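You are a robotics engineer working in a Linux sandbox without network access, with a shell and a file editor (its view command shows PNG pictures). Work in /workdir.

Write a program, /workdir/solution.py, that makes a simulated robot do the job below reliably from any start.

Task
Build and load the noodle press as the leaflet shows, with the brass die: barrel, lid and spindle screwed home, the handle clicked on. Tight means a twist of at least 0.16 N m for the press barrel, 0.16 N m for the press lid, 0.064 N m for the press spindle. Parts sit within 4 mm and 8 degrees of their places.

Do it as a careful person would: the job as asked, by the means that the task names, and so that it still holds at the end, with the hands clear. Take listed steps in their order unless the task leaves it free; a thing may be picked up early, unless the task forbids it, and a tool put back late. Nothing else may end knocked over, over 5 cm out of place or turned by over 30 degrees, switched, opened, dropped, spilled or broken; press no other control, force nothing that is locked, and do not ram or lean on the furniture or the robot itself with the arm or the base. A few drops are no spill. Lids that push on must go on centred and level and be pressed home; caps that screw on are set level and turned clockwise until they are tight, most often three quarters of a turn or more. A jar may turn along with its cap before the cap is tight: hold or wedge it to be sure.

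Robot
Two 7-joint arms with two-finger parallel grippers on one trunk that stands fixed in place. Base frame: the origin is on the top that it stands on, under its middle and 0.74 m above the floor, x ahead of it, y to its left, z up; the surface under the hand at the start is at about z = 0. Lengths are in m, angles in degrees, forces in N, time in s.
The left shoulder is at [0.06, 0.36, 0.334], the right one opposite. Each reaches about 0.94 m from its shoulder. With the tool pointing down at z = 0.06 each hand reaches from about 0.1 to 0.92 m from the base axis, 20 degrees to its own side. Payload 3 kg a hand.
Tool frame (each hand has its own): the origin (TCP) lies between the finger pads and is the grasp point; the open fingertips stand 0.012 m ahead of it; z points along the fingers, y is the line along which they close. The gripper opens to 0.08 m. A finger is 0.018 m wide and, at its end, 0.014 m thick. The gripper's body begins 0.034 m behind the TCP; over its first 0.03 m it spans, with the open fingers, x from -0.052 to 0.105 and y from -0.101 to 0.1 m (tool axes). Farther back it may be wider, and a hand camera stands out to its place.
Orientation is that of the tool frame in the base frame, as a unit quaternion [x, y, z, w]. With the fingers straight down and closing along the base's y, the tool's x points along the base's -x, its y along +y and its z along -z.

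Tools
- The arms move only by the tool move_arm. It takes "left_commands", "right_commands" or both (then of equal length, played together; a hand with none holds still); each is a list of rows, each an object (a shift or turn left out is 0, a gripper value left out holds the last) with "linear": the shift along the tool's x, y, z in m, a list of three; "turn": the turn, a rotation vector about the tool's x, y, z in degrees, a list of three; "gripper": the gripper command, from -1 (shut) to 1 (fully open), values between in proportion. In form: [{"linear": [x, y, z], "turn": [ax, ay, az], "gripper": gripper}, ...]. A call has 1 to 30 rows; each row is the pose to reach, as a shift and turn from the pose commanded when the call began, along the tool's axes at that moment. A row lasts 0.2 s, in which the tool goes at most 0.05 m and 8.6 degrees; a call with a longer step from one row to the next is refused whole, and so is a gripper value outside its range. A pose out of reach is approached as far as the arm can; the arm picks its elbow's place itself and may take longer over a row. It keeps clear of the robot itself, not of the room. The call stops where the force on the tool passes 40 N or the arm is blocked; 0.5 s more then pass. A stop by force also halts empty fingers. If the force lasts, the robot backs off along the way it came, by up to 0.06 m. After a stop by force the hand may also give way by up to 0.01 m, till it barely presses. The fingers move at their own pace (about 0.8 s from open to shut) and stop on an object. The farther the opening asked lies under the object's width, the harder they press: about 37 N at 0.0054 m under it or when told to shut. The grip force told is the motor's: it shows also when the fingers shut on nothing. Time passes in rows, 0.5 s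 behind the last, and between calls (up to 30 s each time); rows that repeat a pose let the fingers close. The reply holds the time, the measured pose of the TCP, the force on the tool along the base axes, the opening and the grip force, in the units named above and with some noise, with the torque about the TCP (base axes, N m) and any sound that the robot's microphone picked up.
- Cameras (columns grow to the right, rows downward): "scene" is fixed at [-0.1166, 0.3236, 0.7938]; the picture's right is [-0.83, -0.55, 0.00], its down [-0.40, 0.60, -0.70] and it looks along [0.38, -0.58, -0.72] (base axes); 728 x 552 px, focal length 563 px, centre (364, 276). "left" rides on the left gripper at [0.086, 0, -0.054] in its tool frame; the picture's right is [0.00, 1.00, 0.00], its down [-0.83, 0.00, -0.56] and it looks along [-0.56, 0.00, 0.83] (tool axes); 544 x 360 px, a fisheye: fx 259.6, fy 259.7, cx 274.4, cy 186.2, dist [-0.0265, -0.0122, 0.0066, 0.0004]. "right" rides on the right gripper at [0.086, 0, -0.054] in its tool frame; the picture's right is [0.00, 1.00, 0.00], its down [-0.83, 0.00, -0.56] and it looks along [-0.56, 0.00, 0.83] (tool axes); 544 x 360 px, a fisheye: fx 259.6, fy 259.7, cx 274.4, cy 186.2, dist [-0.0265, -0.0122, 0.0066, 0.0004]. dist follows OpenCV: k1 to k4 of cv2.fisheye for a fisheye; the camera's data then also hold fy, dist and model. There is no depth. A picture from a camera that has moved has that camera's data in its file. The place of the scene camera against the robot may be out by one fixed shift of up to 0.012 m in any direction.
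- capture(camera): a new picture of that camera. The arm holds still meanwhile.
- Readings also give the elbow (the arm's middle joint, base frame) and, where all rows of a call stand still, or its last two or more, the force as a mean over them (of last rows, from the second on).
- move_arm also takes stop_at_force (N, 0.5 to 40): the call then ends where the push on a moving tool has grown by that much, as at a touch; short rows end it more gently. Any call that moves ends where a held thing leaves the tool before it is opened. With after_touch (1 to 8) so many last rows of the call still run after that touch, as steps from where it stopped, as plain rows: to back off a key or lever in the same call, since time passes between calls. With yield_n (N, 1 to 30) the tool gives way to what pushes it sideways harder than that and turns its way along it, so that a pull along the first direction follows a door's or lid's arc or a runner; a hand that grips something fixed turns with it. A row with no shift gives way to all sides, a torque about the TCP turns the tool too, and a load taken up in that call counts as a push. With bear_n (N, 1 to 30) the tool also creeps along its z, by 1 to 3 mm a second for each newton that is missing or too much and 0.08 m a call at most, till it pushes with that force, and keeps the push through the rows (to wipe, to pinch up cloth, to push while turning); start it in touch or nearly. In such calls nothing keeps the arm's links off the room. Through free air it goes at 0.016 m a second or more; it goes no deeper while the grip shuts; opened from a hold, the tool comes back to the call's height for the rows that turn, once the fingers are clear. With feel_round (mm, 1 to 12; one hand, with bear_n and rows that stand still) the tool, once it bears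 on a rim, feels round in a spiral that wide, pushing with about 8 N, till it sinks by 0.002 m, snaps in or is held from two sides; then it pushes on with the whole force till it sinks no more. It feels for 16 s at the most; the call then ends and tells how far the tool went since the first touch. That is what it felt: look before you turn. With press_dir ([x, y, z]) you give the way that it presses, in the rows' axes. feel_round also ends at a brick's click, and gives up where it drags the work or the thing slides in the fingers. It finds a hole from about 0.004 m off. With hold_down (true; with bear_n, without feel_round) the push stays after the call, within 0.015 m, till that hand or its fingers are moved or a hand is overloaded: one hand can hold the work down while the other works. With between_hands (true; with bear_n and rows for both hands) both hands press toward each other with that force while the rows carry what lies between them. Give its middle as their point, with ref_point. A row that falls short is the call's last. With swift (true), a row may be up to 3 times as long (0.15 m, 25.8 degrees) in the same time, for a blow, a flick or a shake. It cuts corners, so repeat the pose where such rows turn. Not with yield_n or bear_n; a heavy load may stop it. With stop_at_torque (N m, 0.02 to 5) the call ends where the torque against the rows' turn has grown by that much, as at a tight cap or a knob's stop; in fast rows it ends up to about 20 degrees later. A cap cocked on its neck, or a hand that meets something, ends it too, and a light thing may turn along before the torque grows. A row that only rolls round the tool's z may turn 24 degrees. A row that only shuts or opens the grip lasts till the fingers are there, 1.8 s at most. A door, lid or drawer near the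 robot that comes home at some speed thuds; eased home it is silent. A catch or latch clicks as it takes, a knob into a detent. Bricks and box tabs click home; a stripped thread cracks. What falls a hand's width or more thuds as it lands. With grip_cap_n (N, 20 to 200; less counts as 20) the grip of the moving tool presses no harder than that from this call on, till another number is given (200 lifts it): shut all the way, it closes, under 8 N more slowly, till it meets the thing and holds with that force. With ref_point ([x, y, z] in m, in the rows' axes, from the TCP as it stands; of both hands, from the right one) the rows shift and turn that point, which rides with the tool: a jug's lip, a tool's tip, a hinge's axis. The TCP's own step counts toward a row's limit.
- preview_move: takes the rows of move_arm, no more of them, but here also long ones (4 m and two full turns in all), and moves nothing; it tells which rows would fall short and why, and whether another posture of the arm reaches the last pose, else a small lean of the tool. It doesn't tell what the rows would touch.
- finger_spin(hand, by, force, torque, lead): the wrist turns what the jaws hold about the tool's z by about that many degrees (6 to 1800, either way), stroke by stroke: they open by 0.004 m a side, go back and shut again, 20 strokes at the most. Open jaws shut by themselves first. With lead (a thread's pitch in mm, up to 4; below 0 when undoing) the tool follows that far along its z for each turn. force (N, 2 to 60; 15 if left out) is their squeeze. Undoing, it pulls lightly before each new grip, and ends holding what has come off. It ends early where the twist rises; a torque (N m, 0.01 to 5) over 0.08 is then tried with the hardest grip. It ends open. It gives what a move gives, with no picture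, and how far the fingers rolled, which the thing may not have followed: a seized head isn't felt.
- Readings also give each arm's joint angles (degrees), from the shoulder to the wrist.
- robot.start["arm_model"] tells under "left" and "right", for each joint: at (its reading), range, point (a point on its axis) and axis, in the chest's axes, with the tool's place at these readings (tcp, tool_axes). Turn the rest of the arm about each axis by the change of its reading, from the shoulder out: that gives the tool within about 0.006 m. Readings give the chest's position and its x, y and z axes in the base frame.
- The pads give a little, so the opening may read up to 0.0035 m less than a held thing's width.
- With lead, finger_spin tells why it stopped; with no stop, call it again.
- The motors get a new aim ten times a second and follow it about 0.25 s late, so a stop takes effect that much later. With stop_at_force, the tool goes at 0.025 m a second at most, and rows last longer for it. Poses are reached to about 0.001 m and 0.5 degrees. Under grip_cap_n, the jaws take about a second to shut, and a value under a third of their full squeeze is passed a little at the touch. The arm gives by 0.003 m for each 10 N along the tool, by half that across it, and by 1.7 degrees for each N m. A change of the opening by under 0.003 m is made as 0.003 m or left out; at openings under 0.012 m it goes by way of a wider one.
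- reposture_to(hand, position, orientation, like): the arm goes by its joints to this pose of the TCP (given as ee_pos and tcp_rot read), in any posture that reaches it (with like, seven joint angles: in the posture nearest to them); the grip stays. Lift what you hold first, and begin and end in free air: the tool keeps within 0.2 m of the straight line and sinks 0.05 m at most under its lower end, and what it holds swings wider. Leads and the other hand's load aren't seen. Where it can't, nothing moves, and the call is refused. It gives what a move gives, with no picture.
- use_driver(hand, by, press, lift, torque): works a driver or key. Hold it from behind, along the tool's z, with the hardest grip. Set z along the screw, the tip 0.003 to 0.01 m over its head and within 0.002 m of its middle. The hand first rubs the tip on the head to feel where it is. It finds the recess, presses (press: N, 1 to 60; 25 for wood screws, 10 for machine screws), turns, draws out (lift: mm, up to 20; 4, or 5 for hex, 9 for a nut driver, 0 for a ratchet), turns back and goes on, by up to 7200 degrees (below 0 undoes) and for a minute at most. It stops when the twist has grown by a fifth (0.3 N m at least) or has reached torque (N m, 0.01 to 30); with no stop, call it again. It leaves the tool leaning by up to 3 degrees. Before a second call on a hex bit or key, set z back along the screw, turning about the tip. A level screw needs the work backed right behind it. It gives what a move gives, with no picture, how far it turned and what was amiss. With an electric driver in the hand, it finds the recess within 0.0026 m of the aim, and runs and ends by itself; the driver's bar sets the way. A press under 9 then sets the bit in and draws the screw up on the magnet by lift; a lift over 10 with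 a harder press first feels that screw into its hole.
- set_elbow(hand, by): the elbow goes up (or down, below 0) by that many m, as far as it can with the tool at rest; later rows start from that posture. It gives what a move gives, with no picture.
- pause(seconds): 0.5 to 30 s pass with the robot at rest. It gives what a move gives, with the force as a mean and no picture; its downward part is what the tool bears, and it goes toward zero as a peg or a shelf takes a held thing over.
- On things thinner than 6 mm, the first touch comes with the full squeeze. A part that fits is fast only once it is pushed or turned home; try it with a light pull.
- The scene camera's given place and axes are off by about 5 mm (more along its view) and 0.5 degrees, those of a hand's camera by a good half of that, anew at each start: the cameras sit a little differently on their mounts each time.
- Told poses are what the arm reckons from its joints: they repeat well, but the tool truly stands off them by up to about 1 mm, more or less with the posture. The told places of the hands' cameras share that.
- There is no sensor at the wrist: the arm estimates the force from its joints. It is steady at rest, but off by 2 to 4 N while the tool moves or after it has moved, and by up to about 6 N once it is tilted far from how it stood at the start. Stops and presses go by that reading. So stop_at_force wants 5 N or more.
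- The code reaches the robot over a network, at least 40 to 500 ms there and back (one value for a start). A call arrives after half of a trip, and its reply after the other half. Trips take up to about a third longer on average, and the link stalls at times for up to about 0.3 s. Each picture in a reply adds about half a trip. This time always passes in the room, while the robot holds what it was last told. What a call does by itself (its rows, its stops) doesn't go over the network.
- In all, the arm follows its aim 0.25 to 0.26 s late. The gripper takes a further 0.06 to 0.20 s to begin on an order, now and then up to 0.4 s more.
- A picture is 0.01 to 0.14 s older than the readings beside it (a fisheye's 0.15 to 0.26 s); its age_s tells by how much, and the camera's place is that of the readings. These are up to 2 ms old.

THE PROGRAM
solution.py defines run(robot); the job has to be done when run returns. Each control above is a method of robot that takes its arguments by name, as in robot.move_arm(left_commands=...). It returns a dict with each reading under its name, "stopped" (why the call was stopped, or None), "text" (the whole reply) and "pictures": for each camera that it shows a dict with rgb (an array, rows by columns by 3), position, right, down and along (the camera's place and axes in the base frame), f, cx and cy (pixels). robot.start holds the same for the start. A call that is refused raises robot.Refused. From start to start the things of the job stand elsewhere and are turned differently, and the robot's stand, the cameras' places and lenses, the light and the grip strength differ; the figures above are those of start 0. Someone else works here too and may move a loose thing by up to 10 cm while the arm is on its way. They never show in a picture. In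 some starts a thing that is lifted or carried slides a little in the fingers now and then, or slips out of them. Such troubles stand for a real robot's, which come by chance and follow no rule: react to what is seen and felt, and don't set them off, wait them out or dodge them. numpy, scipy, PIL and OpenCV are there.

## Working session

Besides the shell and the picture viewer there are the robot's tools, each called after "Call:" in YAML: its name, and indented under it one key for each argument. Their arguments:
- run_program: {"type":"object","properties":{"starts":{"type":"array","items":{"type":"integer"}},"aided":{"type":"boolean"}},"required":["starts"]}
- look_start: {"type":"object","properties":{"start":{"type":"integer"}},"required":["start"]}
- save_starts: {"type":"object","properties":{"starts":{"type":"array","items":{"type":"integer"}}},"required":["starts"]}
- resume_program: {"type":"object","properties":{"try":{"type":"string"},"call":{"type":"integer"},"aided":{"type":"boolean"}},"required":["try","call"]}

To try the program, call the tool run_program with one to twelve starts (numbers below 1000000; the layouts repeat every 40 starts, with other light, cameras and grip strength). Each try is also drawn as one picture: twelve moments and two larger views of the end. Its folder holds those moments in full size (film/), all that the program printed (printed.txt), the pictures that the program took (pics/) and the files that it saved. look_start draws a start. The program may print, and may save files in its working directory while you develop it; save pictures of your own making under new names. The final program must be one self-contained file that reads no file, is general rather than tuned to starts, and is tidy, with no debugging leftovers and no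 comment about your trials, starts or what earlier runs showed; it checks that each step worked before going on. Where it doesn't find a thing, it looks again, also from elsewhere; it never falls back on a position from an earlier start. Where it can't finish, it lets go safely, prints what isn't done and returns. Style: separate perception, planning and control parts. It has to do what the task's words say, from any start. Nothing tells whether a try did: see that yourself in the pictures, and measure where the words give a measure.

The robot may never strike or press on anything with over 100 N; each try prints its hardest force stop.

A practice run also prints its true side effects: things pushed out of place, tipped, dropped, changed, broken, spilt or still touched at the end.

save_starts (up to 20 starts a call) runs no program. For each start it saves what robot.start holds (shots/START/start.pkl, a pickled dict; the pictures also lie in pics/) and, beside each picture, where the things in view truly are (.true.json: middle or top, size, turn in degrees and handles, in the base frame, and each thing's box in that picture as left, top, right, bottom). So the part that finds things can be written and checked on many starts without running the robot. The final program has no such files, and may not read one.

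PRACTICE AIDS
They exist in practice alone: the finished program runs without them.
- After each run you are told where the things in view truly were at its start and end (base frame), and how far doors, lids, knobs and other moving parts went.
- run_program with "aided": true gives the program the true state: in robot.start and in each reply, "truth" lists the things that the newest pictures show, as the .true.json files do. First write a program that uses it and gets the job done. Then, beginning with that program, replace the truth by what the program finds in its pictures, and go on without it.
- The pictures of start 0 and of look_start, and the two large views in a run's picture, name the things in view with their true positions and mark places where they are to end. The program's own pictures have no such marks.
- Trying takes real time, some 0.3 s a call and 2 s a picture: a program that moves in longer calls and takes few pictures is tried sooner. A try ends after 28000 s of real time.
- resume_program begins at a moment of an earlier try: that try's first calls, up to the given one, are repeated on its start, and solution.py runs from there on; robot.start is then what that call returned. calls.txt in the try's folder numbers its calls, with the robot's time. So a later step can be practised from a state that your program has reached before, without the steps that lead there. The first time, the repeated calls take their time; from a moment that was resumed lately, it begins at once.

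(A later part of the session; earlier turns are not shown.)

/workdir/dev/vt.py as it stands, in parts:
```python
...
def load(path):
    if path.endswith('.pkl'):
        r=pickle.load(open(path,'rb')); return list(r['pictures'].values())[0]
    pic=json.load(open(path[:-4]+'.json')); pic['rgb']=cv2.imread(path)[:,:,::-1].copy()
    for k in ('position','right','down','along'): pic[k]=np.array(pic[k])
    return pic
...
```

View /workdir/v/a.png

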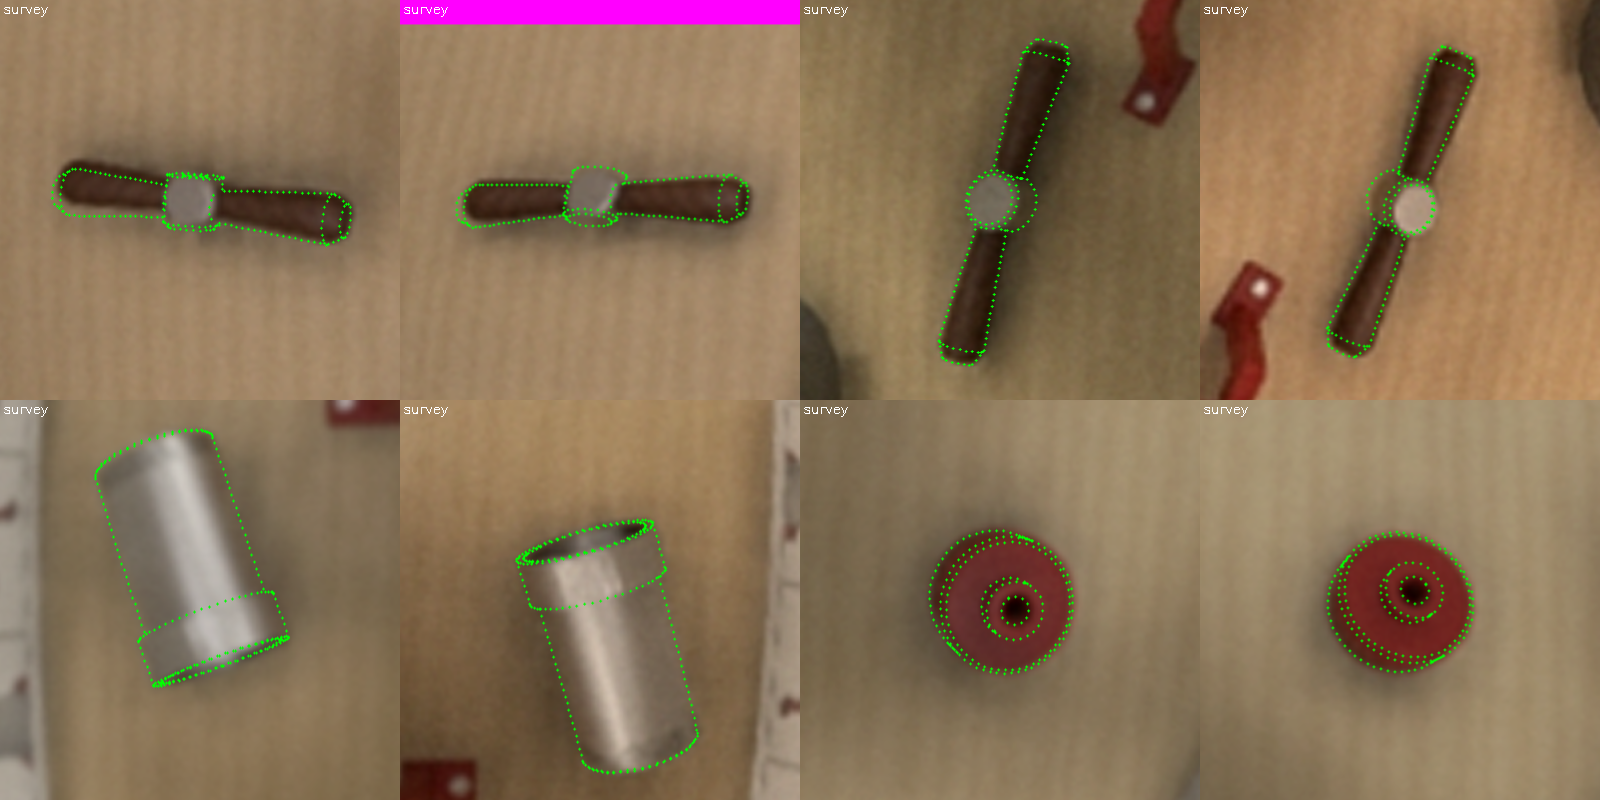

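```bash
cd /workdir; for r in 013 017 021; do echo "=== $r"; sed -n '/^def run/,$p' runs/${r}_start0/solution.py | cut -c1-220; cut -c1-420 runs/${r}_start0/printed.txt | grep -v "^ *press\|^ *rice\|^ *brass" | head -24; done; python3 -c "
import pickle
s=pickle.load(open('shots/0/start.pkl','rb')); print(s['arm_model']['left']['range'], s['arm_model']['right']['range'])"
```

```text
=== 013
def run(robot):
    r=R(robot); r.last=robot.pause(seconds=0.5); h='left'
    st=pickle.load(open('/workdir/shots/0/start.pkl','rb'))
    kr=Kin(st,'right')
    q=np.radians([0,-30,-90,110,-30,70,-45]); p,Rm,_,_=kr.fk(q)
    try:
        r.last=robot.reposture_to(hand='right',position=p.tolist(),orientation=Rot.from_matrix(Rm).as_quat().tolist(),like=np.degrees(q).tolist()); r.show('right','park'); print(r.last['right_joint angles'])
    except robot.Refused as e: print('refused',e)
    # piston
    Rp=rz(180)@DOWN
    r.go(h,[0.31,-0.16,0.25]); r.go(h,[0.14,-0.108,0.2],rz(-179)@DOWN,g=G(0.062))
    r.fine(h,np.array([0.14,-0.108,0.06]),rz(-179)@DOWN)
    r.fine(h,np.array([0.14,-0.108,0.0285]),rz(-179)@DOWN)
    r.grip(h,0.0,grip_cap_n=30)
    r.go(h,[0.14,-0.108,0.22]); r.true('piston')
    Rm=rz(-90)@DOWN
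    r.go(h,[S[0]+0.0012,S[1],0.22],Rm)
    r.fine(h,np.array([S[0]+0.0012,S[1],0.188]),Rm); r.show(h); r.true('piston')
    touch(r,h,0.02); r.true('piston')
    r.raw(h,[{}]*3,'feel',bear_n=6,feel_round=3); r.true('piston'); r.true('dough')
    print(r.last['text'])
    r.grip(h,0.07,grip_cap_n=200); r.go(h,[S[0],S[1],0.25]); r.true('piston'); r.true('dough')
    r.look(h,[S[0],S[1],0.16],0.15,Rm,'pis_in')
    # lid
    for yaw in (-90,-120,-150,180):
        p0,R0=r.pose(h); R1=rz(yaw)@DOWN
        rows=[{'linear':(R0.T@(np.array([0.225,-0.331,z])-p0)).tolist(),'turn':np.degrees(Rot.from_matrix(R0.T@R1).as_rotvec()).tolist()} for z in (0.22,0.1,0.025)]
        print(yaw,robot.preview_move(left_commands=rows)['text'][:400])
park right t 442.5 [-0.049, -0.9277, 0.3586] [-35.1, -2.9, -0.7] F [0.7, 0.1, -0.2] M [0.03, 0.17, -0.03] gap 0.037 0.1 STOP  {}
[0.4, -29.6, -90.5, 109.7, -29.5, 70.1, -45.4]
grip left t 456.1 [0.14, -0.1072, 0.0286] [-178.9, -0.3, -0.1] F [0.9, -1.7, 0.9] M [0.07, -0.19, -0.07] gap 0.0424 28.4 STOP  {}
TRUE press piston [0.139, -0.108, 0.203] [0.044, 0.044, 0.024] 167.0 0 [0.191, 0.215] {}
 left t 465.4 [0.3106, -0.1597, 0.1875] [-90.3, -0.3, -0.3] F [0.9, -1.5, -0.3] M [0.25, -0.12, 0.19] gap 0.0424 28.6 STOP  {}
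TRUE press piston [0.31, -0.16, 0.171] [0.044, 0.044, 0.024] -104.0 0 [0.159, 0.183] {}
touch left t 470.5 [0.3107, -0.16, 0.1687] [-90.3, -0.3, -0.3] F [1.4, -1.2, 0.3] M [0.19, -0.01, 0.19] gap 0.0424 28.7 STOP  {}
TRUE press piston [0.31, -0.16, 0.152] [0.044, 0.044, 0.024] -104.0 0 [0.14, 0.164] {}
feel left t 478.3 [0.3108, -0.1596, 0.1664] [-88.9, 0.0, -0.2] F [1.0, -1.3, 0.0] M [0.12, 0.07, 0.07] gap 0.0421 28.4 STOP stopped in row 3 (left hand): it sank and bears again, or is held from two sides; the commanded pose is now the measured one {'the left tool went since the first touch': [-0.0001, 0.0007, 0.0]}
TRUE press piston [0.31, -0.159, 0.15] [0.044, 0.044, 0.024] -103.0 0 [0.138, 0.162] {}
TRUE rice dough roll [0.308, -0.159, 0.11] [0.041, 0.041, 0.06] 110.0 0 [0.08, 0.14] {}
time_s: 478.3
left_ee_pos: [0.3108, -0.1596, 0.1664]
left_tcp_rot: [0.7, 0.714, -0.001, -0.001]
left_force: [1.0, -1.3, 0.0]
left_mean force: [1.04, -1.0, 4.41]
left_moment: [0.12, 0.07, 0.07]
left_finger_gap: 0.0421
left_finger_force: 28.4
left_joint angles: [24.5, 23.4, 40.7, 120.5, -21.9, 43.5, -9.8]
left_elbow: [0.204, 0.235, 0.5991]
right_ee_pos: [-0.0487, -0.9277, 0.3586]
right_tcp_rot: [0.302, 0.953, -0.014, 0.022]
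right_force: [0.8, 0.3, -0.7]
=== 017
def run(robot):
    r=R(robot); r.last=robot.pause(seconds=0.5); h='left'
    R1=rz(-148)@DOWN
    r.go(h,[0.353,-0.299,0.14]); r.grip(h,0.05); a=r.true('press spindle',h)
    r.fine(h,np.array([0.3535,-0.299,0.125]),R1)
    r.fine(h,np.array([0.3535,-0.299,0.085]),R1); r.show(h); r.cap(h,'sppre2')
    r.grip(h,0.0,grip_cap_n=40); r.cap(h,'spgrip');r.true('press spindle',h)
    r.go(h,[0.353,-0.299,0.125],step=0.01); r.show(h)
    r.go(h,[0.353,-0.299,0.29]); r.true('spindle',h); r.cap(h,'spheld')
    Rm=rz(-90)@DOWN
    r.go(h,[S[0],S[1],0.29],Rm)
    r.fine(h,np.array([S[0],S[1],0.266]),Rm); r.show(h); r.true('press spindle'); r.cap(h,'spover')
    touch(r,h,0.04); r.true('press spindle'); r.cap(h,'sptouch')
    for i in range(3):
        spin(r,h,by=1800,force=15,torque=0.12,lead=3); r.true('press spindle'); r.true('lid')
        if 'torque' in (r.last['stopped'] or ''): break
    r.go(h,[S[0],S[1],0.30],g=1,grip_cap_n=200); r.true('press spindle')
    r.look(h,[S[0],S[1],0.23],0.15,r.pose(h)[1],'sp_on')
grip left t 590.6 [0.3527, -0.299, 0.1401] [-148.2, 0.2, -0.3] F [0.3, -1.4, 0.6] M [0.08, 0.06, -0.24] gap 0.0505 0.1 STOP  {}
TRUE press spindle [0.353, -0.299, 0.056] [0.02, 0.023, 0.1] -59.0 0 [0.006, 0.106] {}
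 left t 598.0 [0.3539, -0.2993, 0.0855] [-148.2, 0.2, -0.2] F [1.7, -2.7, 0.8] M [0.3, -0.05, 0.1] gap 0.0505 0.0 STOP  {}
grip left t 600.2 [0.3537, -0.2991, 0.0858] [-148.2, -0.2, 0.3] F [1.1, -2.7, 3.4] M [0.28, 0.04, -0.05] gap 0.0194 36.8 STOP  {}
TRUE press spindle [0.353, -0.299, 0.056] [0.02, 0.023, 0.1] -59.0 1 [0.006, 0.106] {}
 left t 602.8 [0.3525, -0.2987, 0.1246] [-148.2, -0.2, 0.2] F [0.7, -2.7, -1.4] M [0.18, -0.15, -0.06] gap 0.0194 37.0 STOP  {}
TRUE press spindle [0.352, -0.3, 0.26] [0.02, 0.023, 0.1] -59.0 1 [0.209, 0.31] {}
 left t 611.6 [0.31, -0.1601, 0.2659] [-90.0, 0.3, -0.2] F [0.8, -1.5, -0.8] M [0.0, 0.0, 0.23] gap 0.0194 37.0 STOP  {}
TRUE press spindle [0.309, -0.16, 0.236] [0.02, 0.023, 0.1] -1.0 1 [0.186, 0.286] {}
touch left t 615.4 [0.3104, -0.1598, 0.2589] [-90.0, 0.3, -0.2] F [0.6, -0.7, 0.0] M [0.1, -0.07, 0.23] gap 0.0194 37.1 STOP stopped in row 11 (left hand): the force on the tool changed by as much as was asked; the commanded pose now lies on the row's line, as far along as the tool got {}
TRUE press spindle [0.31, -0.16, 0.229] [0.02, 0.023, 0.1] 0.0 0 [0.179, 0.279] {}
spin left t 685.8 [0.3107, -0.1595, 0.2471] [141.4, -0.2, -0.2] F [1.2, -1.3, -1.1] M [0.11, 0.03, -0.04] gap 0.0316 0.0 STOP the twist at the wrist rose to the torque asked for {'fingers rolled': 1052.0, 'strokes': 8}
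   q [7.5, 20.0, 60.1, 117.5, -21.4, 54.5, -139.7]
TRUE press spindle [0.31, -0.16, 0.217] [0.02, 0.023, 0.1] -7.0 0 [0.167, 0.267] {}
TRUE press lid [0.31, -0.16, 0.162] [0.058, 0.058, 0.037] -136.0 0 [0.143, 0.18] {}
TRUE press spindle [0.31, -0.16, 0.217] [0.02, 0.023, 0.1] -7.0 0 [0.167, 0.267] {}
=== 021
def run(robot):
    r=R(robot); r.last=robot.pause(seconds=0.5); h='right'; r.show(h)
    Rm=rz(90)@DOWN
    r.go(h,[S[0],S[1],0.32],Rm)
    r.fine(h,np.array([S[0],S[1],0.288]),Rm); r.show(h); r.true('handle',h); r.cap(h,'hover')
    touch(r,h,0.03); r.true('handle',h); r.cap(h,'htouch')
    touch(r,h,0.012,force=15); r.true('handle',h)
    touch(r,h,0.012,force=30); r.true('handle',h)
    print(r.last['text'][-300:])
    r.raw(h,[{'linear':[0,0,-0.001*i]} for i in range(1,8)],'pull',stop_at_force=6); r.true('handle',h)
    r.grip(h,0.05); r.go(h,[S[0],S[1],0.33]); r.true('handle',h); r.cap(h,'hdone')
 right t 724.8 [0.439, -0.4015, 0.3197] [-8.1, -0.1, 0.0] F [1.7, -1.1, -1.0] M [0.22, 0.2, -0.13] gap 0.0251 37.1 STOP  {}
 right t 731.8 [0.3103, -0.1594, 0.2879] [89.7, 0.0, 0.2] F [0.6, -0.4, 0.0] M [0.08, 0.07, 0.05] gap 0.0251 36.3 STOP  {}
TRUE press handle [0.31, -0.16, 0.285] [0.148, 0.026, 0.023] -90.0 0 [0.273, 0.297] {}
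touch right t 738.2 [0.3101, -0.1593, 0.2686] [89.7, 0.1, 0.1] F [0.5, -0.3, 1.5] M [0.11, 0.13, -0.09] gap 0.0251 36.7 STOP stopped in row 23 (right hand): the force on the tool changed by as much as was asked; the commanded pose now lies on the row's line, as far along as the tool got {}
TRUE press handle [0.31, -0.16, 0.266] [0.148, 0.026, 0.023] -90.0 0 [0.254, 0.277] {}
touch right t 741.3 [0.3104, -0.1591, 0.2686] [89.7, -0.1, 0.1] F [0.5, 0.1, 1.6] M [-0.01, 0.09, -0.04] gap 0.0251 36.8 STOP stopped in row 8 (right hand): the force on the tool changed by as much as was asked; the commanded pose now lies on the row's line, as far along as the tool got {}
TRUE press handle [0.31, -0.159, 0.266] [0.148, 0.026, 0.023] -90.0 0 [0.254, 0.277] {}
touch right t 744.8 [0.3105, -0.1591, 0.2673] [89.7, -0.2, 0.0] F [-4.2, -5.4, 24.9] M [0.05, 0.23, 0.02] gap 0.0251 36.9 STOP  {'heard': 'snap'}
TRUE press handle [0.31, -0.159, 0.264] [0.148, 0.026, 0.023] -90.0 0 [0.253, 0.276] {}
.5, 8.3, 163.6, 6.5, 53.8, -56.1]
right_elbow: [-0.056, -0.4151, 0.634]
right joints allow a turn about the tool's z of: [220.0, -210.0]
chest position: [0.0, 0.0001, 0.334]
chest axes: [[1.0, 0.0, 0.0003], [0.0, 1.0, -0.0001], [-0.0003, 0.0001, 1.0]]
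heard: snap
stops so far: 2, the hardest at 40 N
pull right t 747.4 [0.3105, -0.1591, 0.2673] [89.7, -0.2, 0.0] F [-2.1, -2.8, 10.4] M [0.18, 0.07, 0.01] gap 0.0251 37.1 STOP  {}
TRUE press handle [0.31, -0.16, 0.264] [0.148, 0.026, 0.023] -90.0 0 [0.253, 0.276] {}
grip right t 749.5 [0.3103, -0.1593, 0.2673] [89.7, -0.3, 0.0] F [1.2, 0.6, -0.1] M [0.11, 0.1, -0.01] gap 0.0502 0.1 STOP  {}
TRUE press handle [0.31, -0.16, 0.264] [0.148, 0.026, 0.023] -90.0 0 [0.253, 0.276] {}
[[-164.0, 164.0], [-99.0, 99.0], [-164.0, 164.0], [6.0, 174.0], [-164.0, 164.0], [-33.0, 179.0], [-209.0, 119.0]] [[-164.0, 164.0], [-99.0, 99.0], [-164.0, 164.0], [6.0, 174.0], [-164.0, 164.0], [-33.0, 179.0], [-209.0, 119.0]]
```

```bash
cd /workdir; ls -la . src dev runs | head -100; wc -l src/*.py
```

```text
.:
total 64
drwxr-xr-x  9 agent agent  4096 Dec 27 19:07 .
drwxr-xr-x 22 root  root   4096 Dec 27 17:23 ..
drwxr-xr-x  2 agent agent  4096 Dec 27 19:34 dev
drwxr-xr-x  2 agent agent  4096 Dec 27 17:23 pics
drwxr-xr-x 38 agent agent  4096 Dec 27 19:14 runs
drwxr-xr-x 22 agent agent  4096 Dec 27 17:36 shots
-rw-r--r--  1 agent agent 28596 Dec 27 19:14 solution.py
drwxr-xr-x  2 agent agent  4096 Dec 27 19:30 src
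drwxr-xr-x  3 agent agent  4096 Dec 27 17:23 start0
drwxr-xr-x  2 agent agent  4096 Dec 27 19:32 v

dev:
total 116
drwxr-xr-x 2 agent agent  4096 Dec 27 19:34 .
drwxr-xr-x 9 agent agent  4096 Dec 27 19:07 ..
-rw-r--r-- 1 agent agent  3731 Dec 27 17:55 base0.py
-rw-r--r-- 1 agent agent  5082 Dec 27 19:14 collect1.py
-rw-r--r-- 1 agent agent  3011 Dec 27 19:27 env.py
-rw-r--r-- 1 agent agent  1551 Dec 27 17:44 fit0.py
-rw-r--r-- 1 agent agent   910 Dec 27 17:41 kin.py
-rw-r--r-- 1 agent agent 16302 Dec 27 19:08 lib.py
-rw-r--r-- 1 agent agent   688 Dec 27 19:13 logs.py
-rw-r--r-- 1 agent agent   705 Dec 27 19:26 p1.py
-rw-r--r-- 1 agent agent   673 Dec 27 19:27 p2.py
-rw-r--r-- 1 agent agent   515 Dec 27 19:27 p3.py
-rw-r--r-- 1 agent agent  2851 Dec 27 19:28 p4.py
-rw-r--r-- 1 agent agent  1427 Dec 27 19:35 p5.py
-rw-r--r-- 1 agent agent   798 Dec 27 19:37 p6.py
-rw-r--r-- 1 agent agent   312 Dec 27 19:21 s1.py
-rw-r--r-- 1 agent agent  2668 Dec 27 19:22 s2.py
-rw-r--r-- 1 agent agent  1931 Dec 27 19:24 s3.py
-rw-r--r-- 1 agent agent   471 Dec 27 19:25 s4.py
-rw-r--r-- 1 agent agent  1447 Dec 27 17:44 t1.py
-rw-r--r-- 1 agent agent   758 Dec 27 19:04 t2.py
-rw-r--r-- 1 agent agent  1072 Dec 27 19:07 t3.py
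-rw-r--r-- 1 agent agent   767 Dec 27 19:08 t4.py
-rw-r--r-- 1 agent agent  1160 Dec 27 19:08 t5.py
-rw-r--r-- 1 agent agent  1424 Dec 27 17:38 vt.py

runs:
total 152
drwxr-xr-x 38 agent agent 4096 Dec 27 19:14 .
drwxr-xr-x  9 agent agent 4096 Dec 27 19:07 ..
drwxr-xr-x  4 agent agent 4096 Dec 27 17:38 002_start0
drwxr-xr-x  4 agent agent 4096 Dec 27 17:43 003_start0
drwxr-xr-x  4 agent agent 4096 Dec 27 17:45 004_start0
drwxr-xr-x  4 agent agent 4096 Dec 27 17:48 005_start0
drwxr-xr-x  4 agent agent 4096 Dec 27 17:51 006_start0
drwxr-xr-x  4 agent agent 4096 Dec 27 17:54 007_start0
drwxr-xr-x  4 agent agent 4096 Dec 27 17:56 008_start0
drwxr-xr-x  4 agent agent 4096 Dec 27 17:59 009_start0
drwxr-xr-x  4 agent agent 4096 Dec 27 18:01 010_start0
drwxr-xr-x  4 agent agent 4096 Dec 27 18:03 011_start10
drwxr-xr-x  3 agent agent 4096 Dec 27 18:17 012_start0
drwxr-xr-x  4 agent agent 4096 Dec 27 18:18 013_start0
drwxr-xr-x  4 agent agent 4096 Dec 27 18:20 014_start0
drwxr-xr-x  4 agent agent 4096 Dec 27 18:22 015_start0
drwxr-xr-x  4 agent agent 4096 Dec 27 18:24 016_start0
drwxr-xr-x  4 agent agent 4096 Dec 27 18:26 017_start0
drwxr-xr-x  4 agent agent 4096 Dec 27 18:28 018_start0
drwxr-xr-x  4 agent agent 4096 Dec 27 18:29 019_start0
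drwxr-xr-x  4 agent agent 4096 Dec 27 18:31 020_start0
drwxr-xr-x  4 agent agent 4096 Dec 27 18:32 021_start0
drwxr-xr-x  4 agent agent 4096 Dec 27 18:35 022_start0
drwxr-xr-x  4 agent agent 4096 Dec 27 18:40 023_start0
drwxr-xr-x  4 agent agent 4096 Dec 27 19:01 024_start0
drwxr-xr-x  4 agent agent 4096 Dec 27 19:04 025_start0
drwxr-xr-x  4 agent agent 4096 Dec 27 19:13 026_start1
drwxr-xr-x  4 agent agent 4096 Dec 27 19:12 026_start2
drwxr-xr-x  4 agent agent 4096 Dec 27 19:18 027_start10
drwxr-xr-x  4 agent agent 4096 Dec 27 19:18 027_start11
drwxr-xr-x  4 agent agent 4096 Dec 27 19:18 027_start14
drwxr-xr-x  4 agent agent 4096 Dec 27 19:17 027_start19
drwxr-xr-x  4 agent agent 4096 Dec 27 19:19 027_start3
drwxr-xr-x  4 agent agent 4096 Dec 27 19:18 027_start4
drwxr-xr-x  4 agent agent 4096 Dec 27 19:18 027_start5
drwxr-xr-x  4 agent agent 4096 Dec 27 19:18 027_start6
drwxr-xr-x  4 agent agent 4096 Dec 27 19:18 027_start7
drwxr-xr-x  4 agent agent 4096 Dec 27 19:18 027_start9

src:
total 68
drwxr-xr-x 2 agent agent  4096 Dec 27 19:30 .
drwxr-xr-x 9 agent agent  4096 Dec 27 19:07 ..
-rw-r--r-- 1 agent agent  9311 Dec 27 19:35 a_base.py
-rw-r--r-- 1 agent agent 12856 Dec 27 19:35 b1_view.py
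-rw-r--r-- 1 agent agent  8402 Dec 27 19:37 b2_find.py
-rw-r--r-- 1 agent agent 12201 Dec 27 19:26 c_plan.py
-rw-r--r-- 1 agent agent  5575 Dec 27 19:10 d_control.py
  250 src/a_base.py
  245 src/b1_view.py
  170 src/b2_find.py
  254 src/c_plan.py
  138 src/d_control.py
 1057 total
```

```bash
cd /workdir; cat src/a_base.py
```

```text
"""Build and load the noodle press: die, barrel, dough, piston, lid, spindle, handle.

The file has five parts: geometry and shapes, perception (hand cameras only), planning,
control, and the job itself.  Lengths are in metres and angles in degrees.  A pose is a
4 x 4 matrix.  A part's pose has its origin in the middle of its underside and z along its axis.
"""
from dataclasses import dataclass

import cv2
import numpy as np
from scipy import ndimage
from scipy.optimize import least_squares
from scipy.spatial.transform import Rotation

# =============================================================================================
# Geometry and shapes
# =============================================================================================

X, Y, UP = np.eye(3)


def unit(v):
    return v / np.maximum(np.linalg.norm(v, axis=-1, keepdims=True), 1e-12)


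def turn(axis, degrees):
    return Rotation.from_rotvec(np.radians(degrees) * np.asarray(axis, float)).as_matrix()


def frame(position=(0, 0, 0), axes=None):
    pose = np.eye(4)
    pose[:3, 3] = position
    if axes is not None:
        pose[:3, :3] = axes
    return pose


def shifted(pose, offset):
    moved = np.array(pose)
    moved[..., :3, 3] += offset
    return moved


def apply(pose, points):
    """Points of a frame (or of each of a stack of frames) in the frame's parent."""
    return np.asarray(points) @ np.swapaxes(pose[..., :3, :3], -1, -2) + (
        pose[:3, 3] if pose.ndim == 2 else pose[..., None, :3, 3])


def heading(v):
    return np.degrees(np.arctan2(v[..., 1], v[..., 0]))


def level(degrees):
    """The horizontal unit vector with this heading."""
    return np.array([np.cos(np.radians(degrees)), np.sin(np.radians(degrees)), 0.0])


def wrap(degrees, period=360.0):
    return (degrees + period / 2) % period - period / 2


def tilt_of(pose):
    return float(np.degrees(np.arccos(np.clip(pose[2, 2], -1, 1))))


def angle_between(a, b):
    return float(np.degrees(Rotation.from_matrix(a[:3, :3].T @ b[:3, :3]).magnitude()))


def distance(a, b):
    return float(np.linalg.norm(a[:3, 3] - b[:3, 3]))


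def hand_axes(yaw, lean=0.0):
    """Fingers down, camera looking toward `yaw`; `lean` swings the fingertips that way too."""
    return turn(UP, yaw) @ turn(Y, -lean) @ np.diag([-1.0, 1.0, -1.0])


@dataclass(frozen=True)
class Cone:
    """A solid of revolution between two points, with a radius at each."""
    start: tuple
    end: tuple
    start_radius: float
    end_radius: float

    def placed(self, pose):
        return Cone(tuple(apply(pose, self.start)), tuple(apply(pose, self.end)),
                    self.start_radius, self.end_radius)

    def clearance(self, points):
        """Roughly the signed distance of points from the surface."""
        span = np.subtract(self.end, self.start)
        length = np.linalg.norm(span)
        offset = points - self.start
        along = offset @ (span / length)
        across = np.sqrt(np.maximum(np.einsum("...i,...i", offset, offset) - along ** 2, 0))
        radius = np.interp(along, (0, length), (self.start_radius, self.end_radius))
        side, face = across - radius, np.abs(along - length / 2) - length / 2
        outside = np.hypot(np.maximum(side, 0), np.maximum(face, 0))
        return outside + np.minimum(np.maximum(side, face), 0)

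    def cross_axes(self):
        axis = unit(np.subtract(self.end, self.start))
        first = unit(np.cross(axis, UP if abs(axis[2]) < 0.9 else X))
        return axis, first, np.cross(axis, first)

    def surface(self, rings=3, around=12):
        _, first, second = self.cross_axes()
        t = np.linspace(0, 1, rings)[:, None, None]
        phi = np.linspace(0, 2 * np.pi, around, endpoint=False)[None, :, None]
        middle = (1 - t) * np.array(self.start) + t * np.array(self.end)
        radius = (1 - t) * self.start_radius + t * self.end_radius
        return (middle + radius * (np.cos(phi) * first + np.sin(phi) * second)).reshape(-1, 3)


def drum(radius, bottom, top, top_radius=None, at=(0, 0)):
    return Cone((*at, bottom), (*at, top), radius, top_radius or radius)


def ring(radius, height, at=(0, 0)):
    """A circle, from its radius and height in millimetres."""
    return drum(radius / 1000, height / 1000 - 0.0001, height / 1000, at=at)


def lathe(*profile):
    """The cones of a turned part, from its profile: pairs of radius and height in millimetres."""
    return tuple(drum(r0 / 1000, z0 / 1000, z1 / 1000, r1 / 1000)
                 for (r0, z0), (r1, z1) in zip(profile, profile[1:]) if z1 > z0)


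LEGS = (0, 120, 240)


def stand_legs():
    cones = []
    for leg in LEGS:
        hip, knee, ankle = (tuple(r * level(leg) + z * UP)
                            for r, z in ((0.036, 0.056), (0.058, 0.049), (0.071, 0.004)))
        cones += [Cone(hip, knee, 0.007, 0.007), Cone(knee, ankle, 0.007, 0.007),
                  drum(0.017, 0, 0.005, at=0.078 * level(leg)[:2])]
    return tuple(cones)


def handle_grips():
    cones = []
    for way in (1, -1):
        root, swell, end = ((way * x, 0, 0.0125) for x in (0.012, 0.067, 0.074))
        cones += [Cone(root, swell, 0.007, 0.011), Cone(swell, end, 0.011, 0.0075)]
    return tuple(cones)


def hexagon(radius, height):
    """A hexagon's sides, as thin rods; two of its corners lie on the x axis."""
    corners = [tuple(radius * level(angle) + height * UP) for angle in range(0, 420, 60)]
    return tuple(Cone(a, b, 0.0001, 0.0001) for a, b in zip(corners, corners[1:]))


@dataclass(frozen=True)
class Kind:
    """What is known beforehand of a kind of thing."""
    colour: str
    solids: tuple         # a few cones that enclose it
    edges: tuple = ()     # the cones whose rims and flanks show in a picture, if not its solids
    plain: tuple = ()     # the cones that show its colour, if not its solids
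    rests: tuple = (0,)   # the angles about its x axis at which it can rest, the likeliest first
    period: int = 0       # the turn about its axis after which it looks the same; 0 if it is round

    @property
    def height(self):
        return max(cone.end[2] for cone in self.solids)


KINDS = {
    "stand": Kind(
        "red", lathe((40, 55), (40, 63), (26, 63), (26, 72)) + stand_legs(),
        edges=(*lathe((39.7, 54.7), (39.7, 62.7)), ring(25.8, 72.2),
               *(ring(3.8, 7.5, 0.086 * level(leg)[:2]) for leg in LEGS)),
        plain=stand_legs(), period=120),
    "saucer": Kind("steel", lathe((40, 0), (50, 13)), edges=(ring(50, 13),)),
    "block": Kind("beech", lathe((35, 0), (35, 30))),
    "die": Kind(
        "brass", lathe((22, 0), (22, 14)), edges=lathe((21, 0), (22, 1), (22, 13), (21, 14)),
        plain=lathe((9, 10), (9, 14)), rests=(0, 90)),
    "barrel": Kind(
        "steel", lathe((29, 0), (29, 19), (25.5, 19), (25.5, 92)),
        edges=(*lathe((29, 0), (29, 19), (25.6, 19), (25.6, 91), (24.6, 92)),
               ring(22.8, 92), ring(26, 0.1)),
        rests=(92.7, 0, 180)),
    "dough": Kind("cream", lathe((20, 0), (20, 60)), edges=lathe((20, 0.5), (20, 58.5)),
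                  rests=(0, 90)),
    "piston": Kind(
        "blue", lathe((22, 0), (22, 24)),
        edges=lathe((19.8, 0), (21.8, 2), (21.8, 23), (20.8, 24)), rests=(0, 90)),
    "lid": Kind(
        "red", lathe((29, 0), (29, 27), (12, 27), (12, 37)),
        edges=(*lathe((28, 0), (29, 1), (29, 25.5), (27, 27.5), (12, 27.5), (12, 37)),
               ring(5.9, 37), ring(26, 0.1)),
        rests=(0, 90, 180)),
    "spindle": Kind(
        "steel", lathe((6, 0), (6, 72), (10.5, 72), (10.5, 86), (5, 86), (5, 100)),
        edges=(*lathe((5.8, 0), (5.8, 72)), *hexagon(0.0115, 0.072), *hexagon(0.0115, 0.086),
               *lathe((5, 86), (5, 99), (4, 100))),
        plain=lathe((6, 40), (6, 84), (10, 84), (10, 86), (5, 86), (5, 100)),
        rests=(86.7,), period=60),
    "handle": Kind(
        "walnut", lathe((13, 0), (13, 23)) + handle_grips(),
        edges=(*lathe((13, 0), (13, 21), (11, 23)), ring(5.5, 0.1), *handle_grips()),
        plain=handle_grips(), rests=(0, 90, 180), period=180),
}


def box_points(xs, ys, zs):
    return np.stack(np.meshgrid(xs, ys, zs), -1).reshape(-1, 3)


FINGERTIP = 0.012


def finger_bodies(opening):
    """The corners of the convex pieces of both fingers, in the tool's frame."""
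    pad = box_points((-0.009, 0.009), (0.0, 0.014), (FINGERTIP, -0.008))
    shank = np.vstack([box_points((-0.010, 0.010), (0.003, 0.017), (-0.004,)),
                       box_points((-0.011, 0.011), (0.014, 0.028), (-0.016, -0.034))])
    return [(body + opening / 2 * Y) * (1, side, 1) for body in (pad, shank) for side in (1, -1)]


def cones_of(name, pose):
    return [cone.placed(pose) for cone in KINDS[name].solids]


def surface_of(name):
    return np.vstack([cone.surface() for cone in KINDS[name].solids])


def middle_of(name, pose):
    return apply(pose, KINDS[name].height / 2 * UP)


def resting(name, rest, yaw=0.0, place=(0.0, 0.0)):
    """The pose of a thing that rests on the table with its middle over `place`."""
    pose = frame(axes=turn(UP, yaw) @ turn(X, rest))
    lowest = apply(pose, surface_of(name))[:, 2].min()
    return shifted(pose, (*(place[:2] - middle_of(name, pose)[:2]), -lowest))


class Trouble(Exception):
    """A step did not work out; the message says how."""
```

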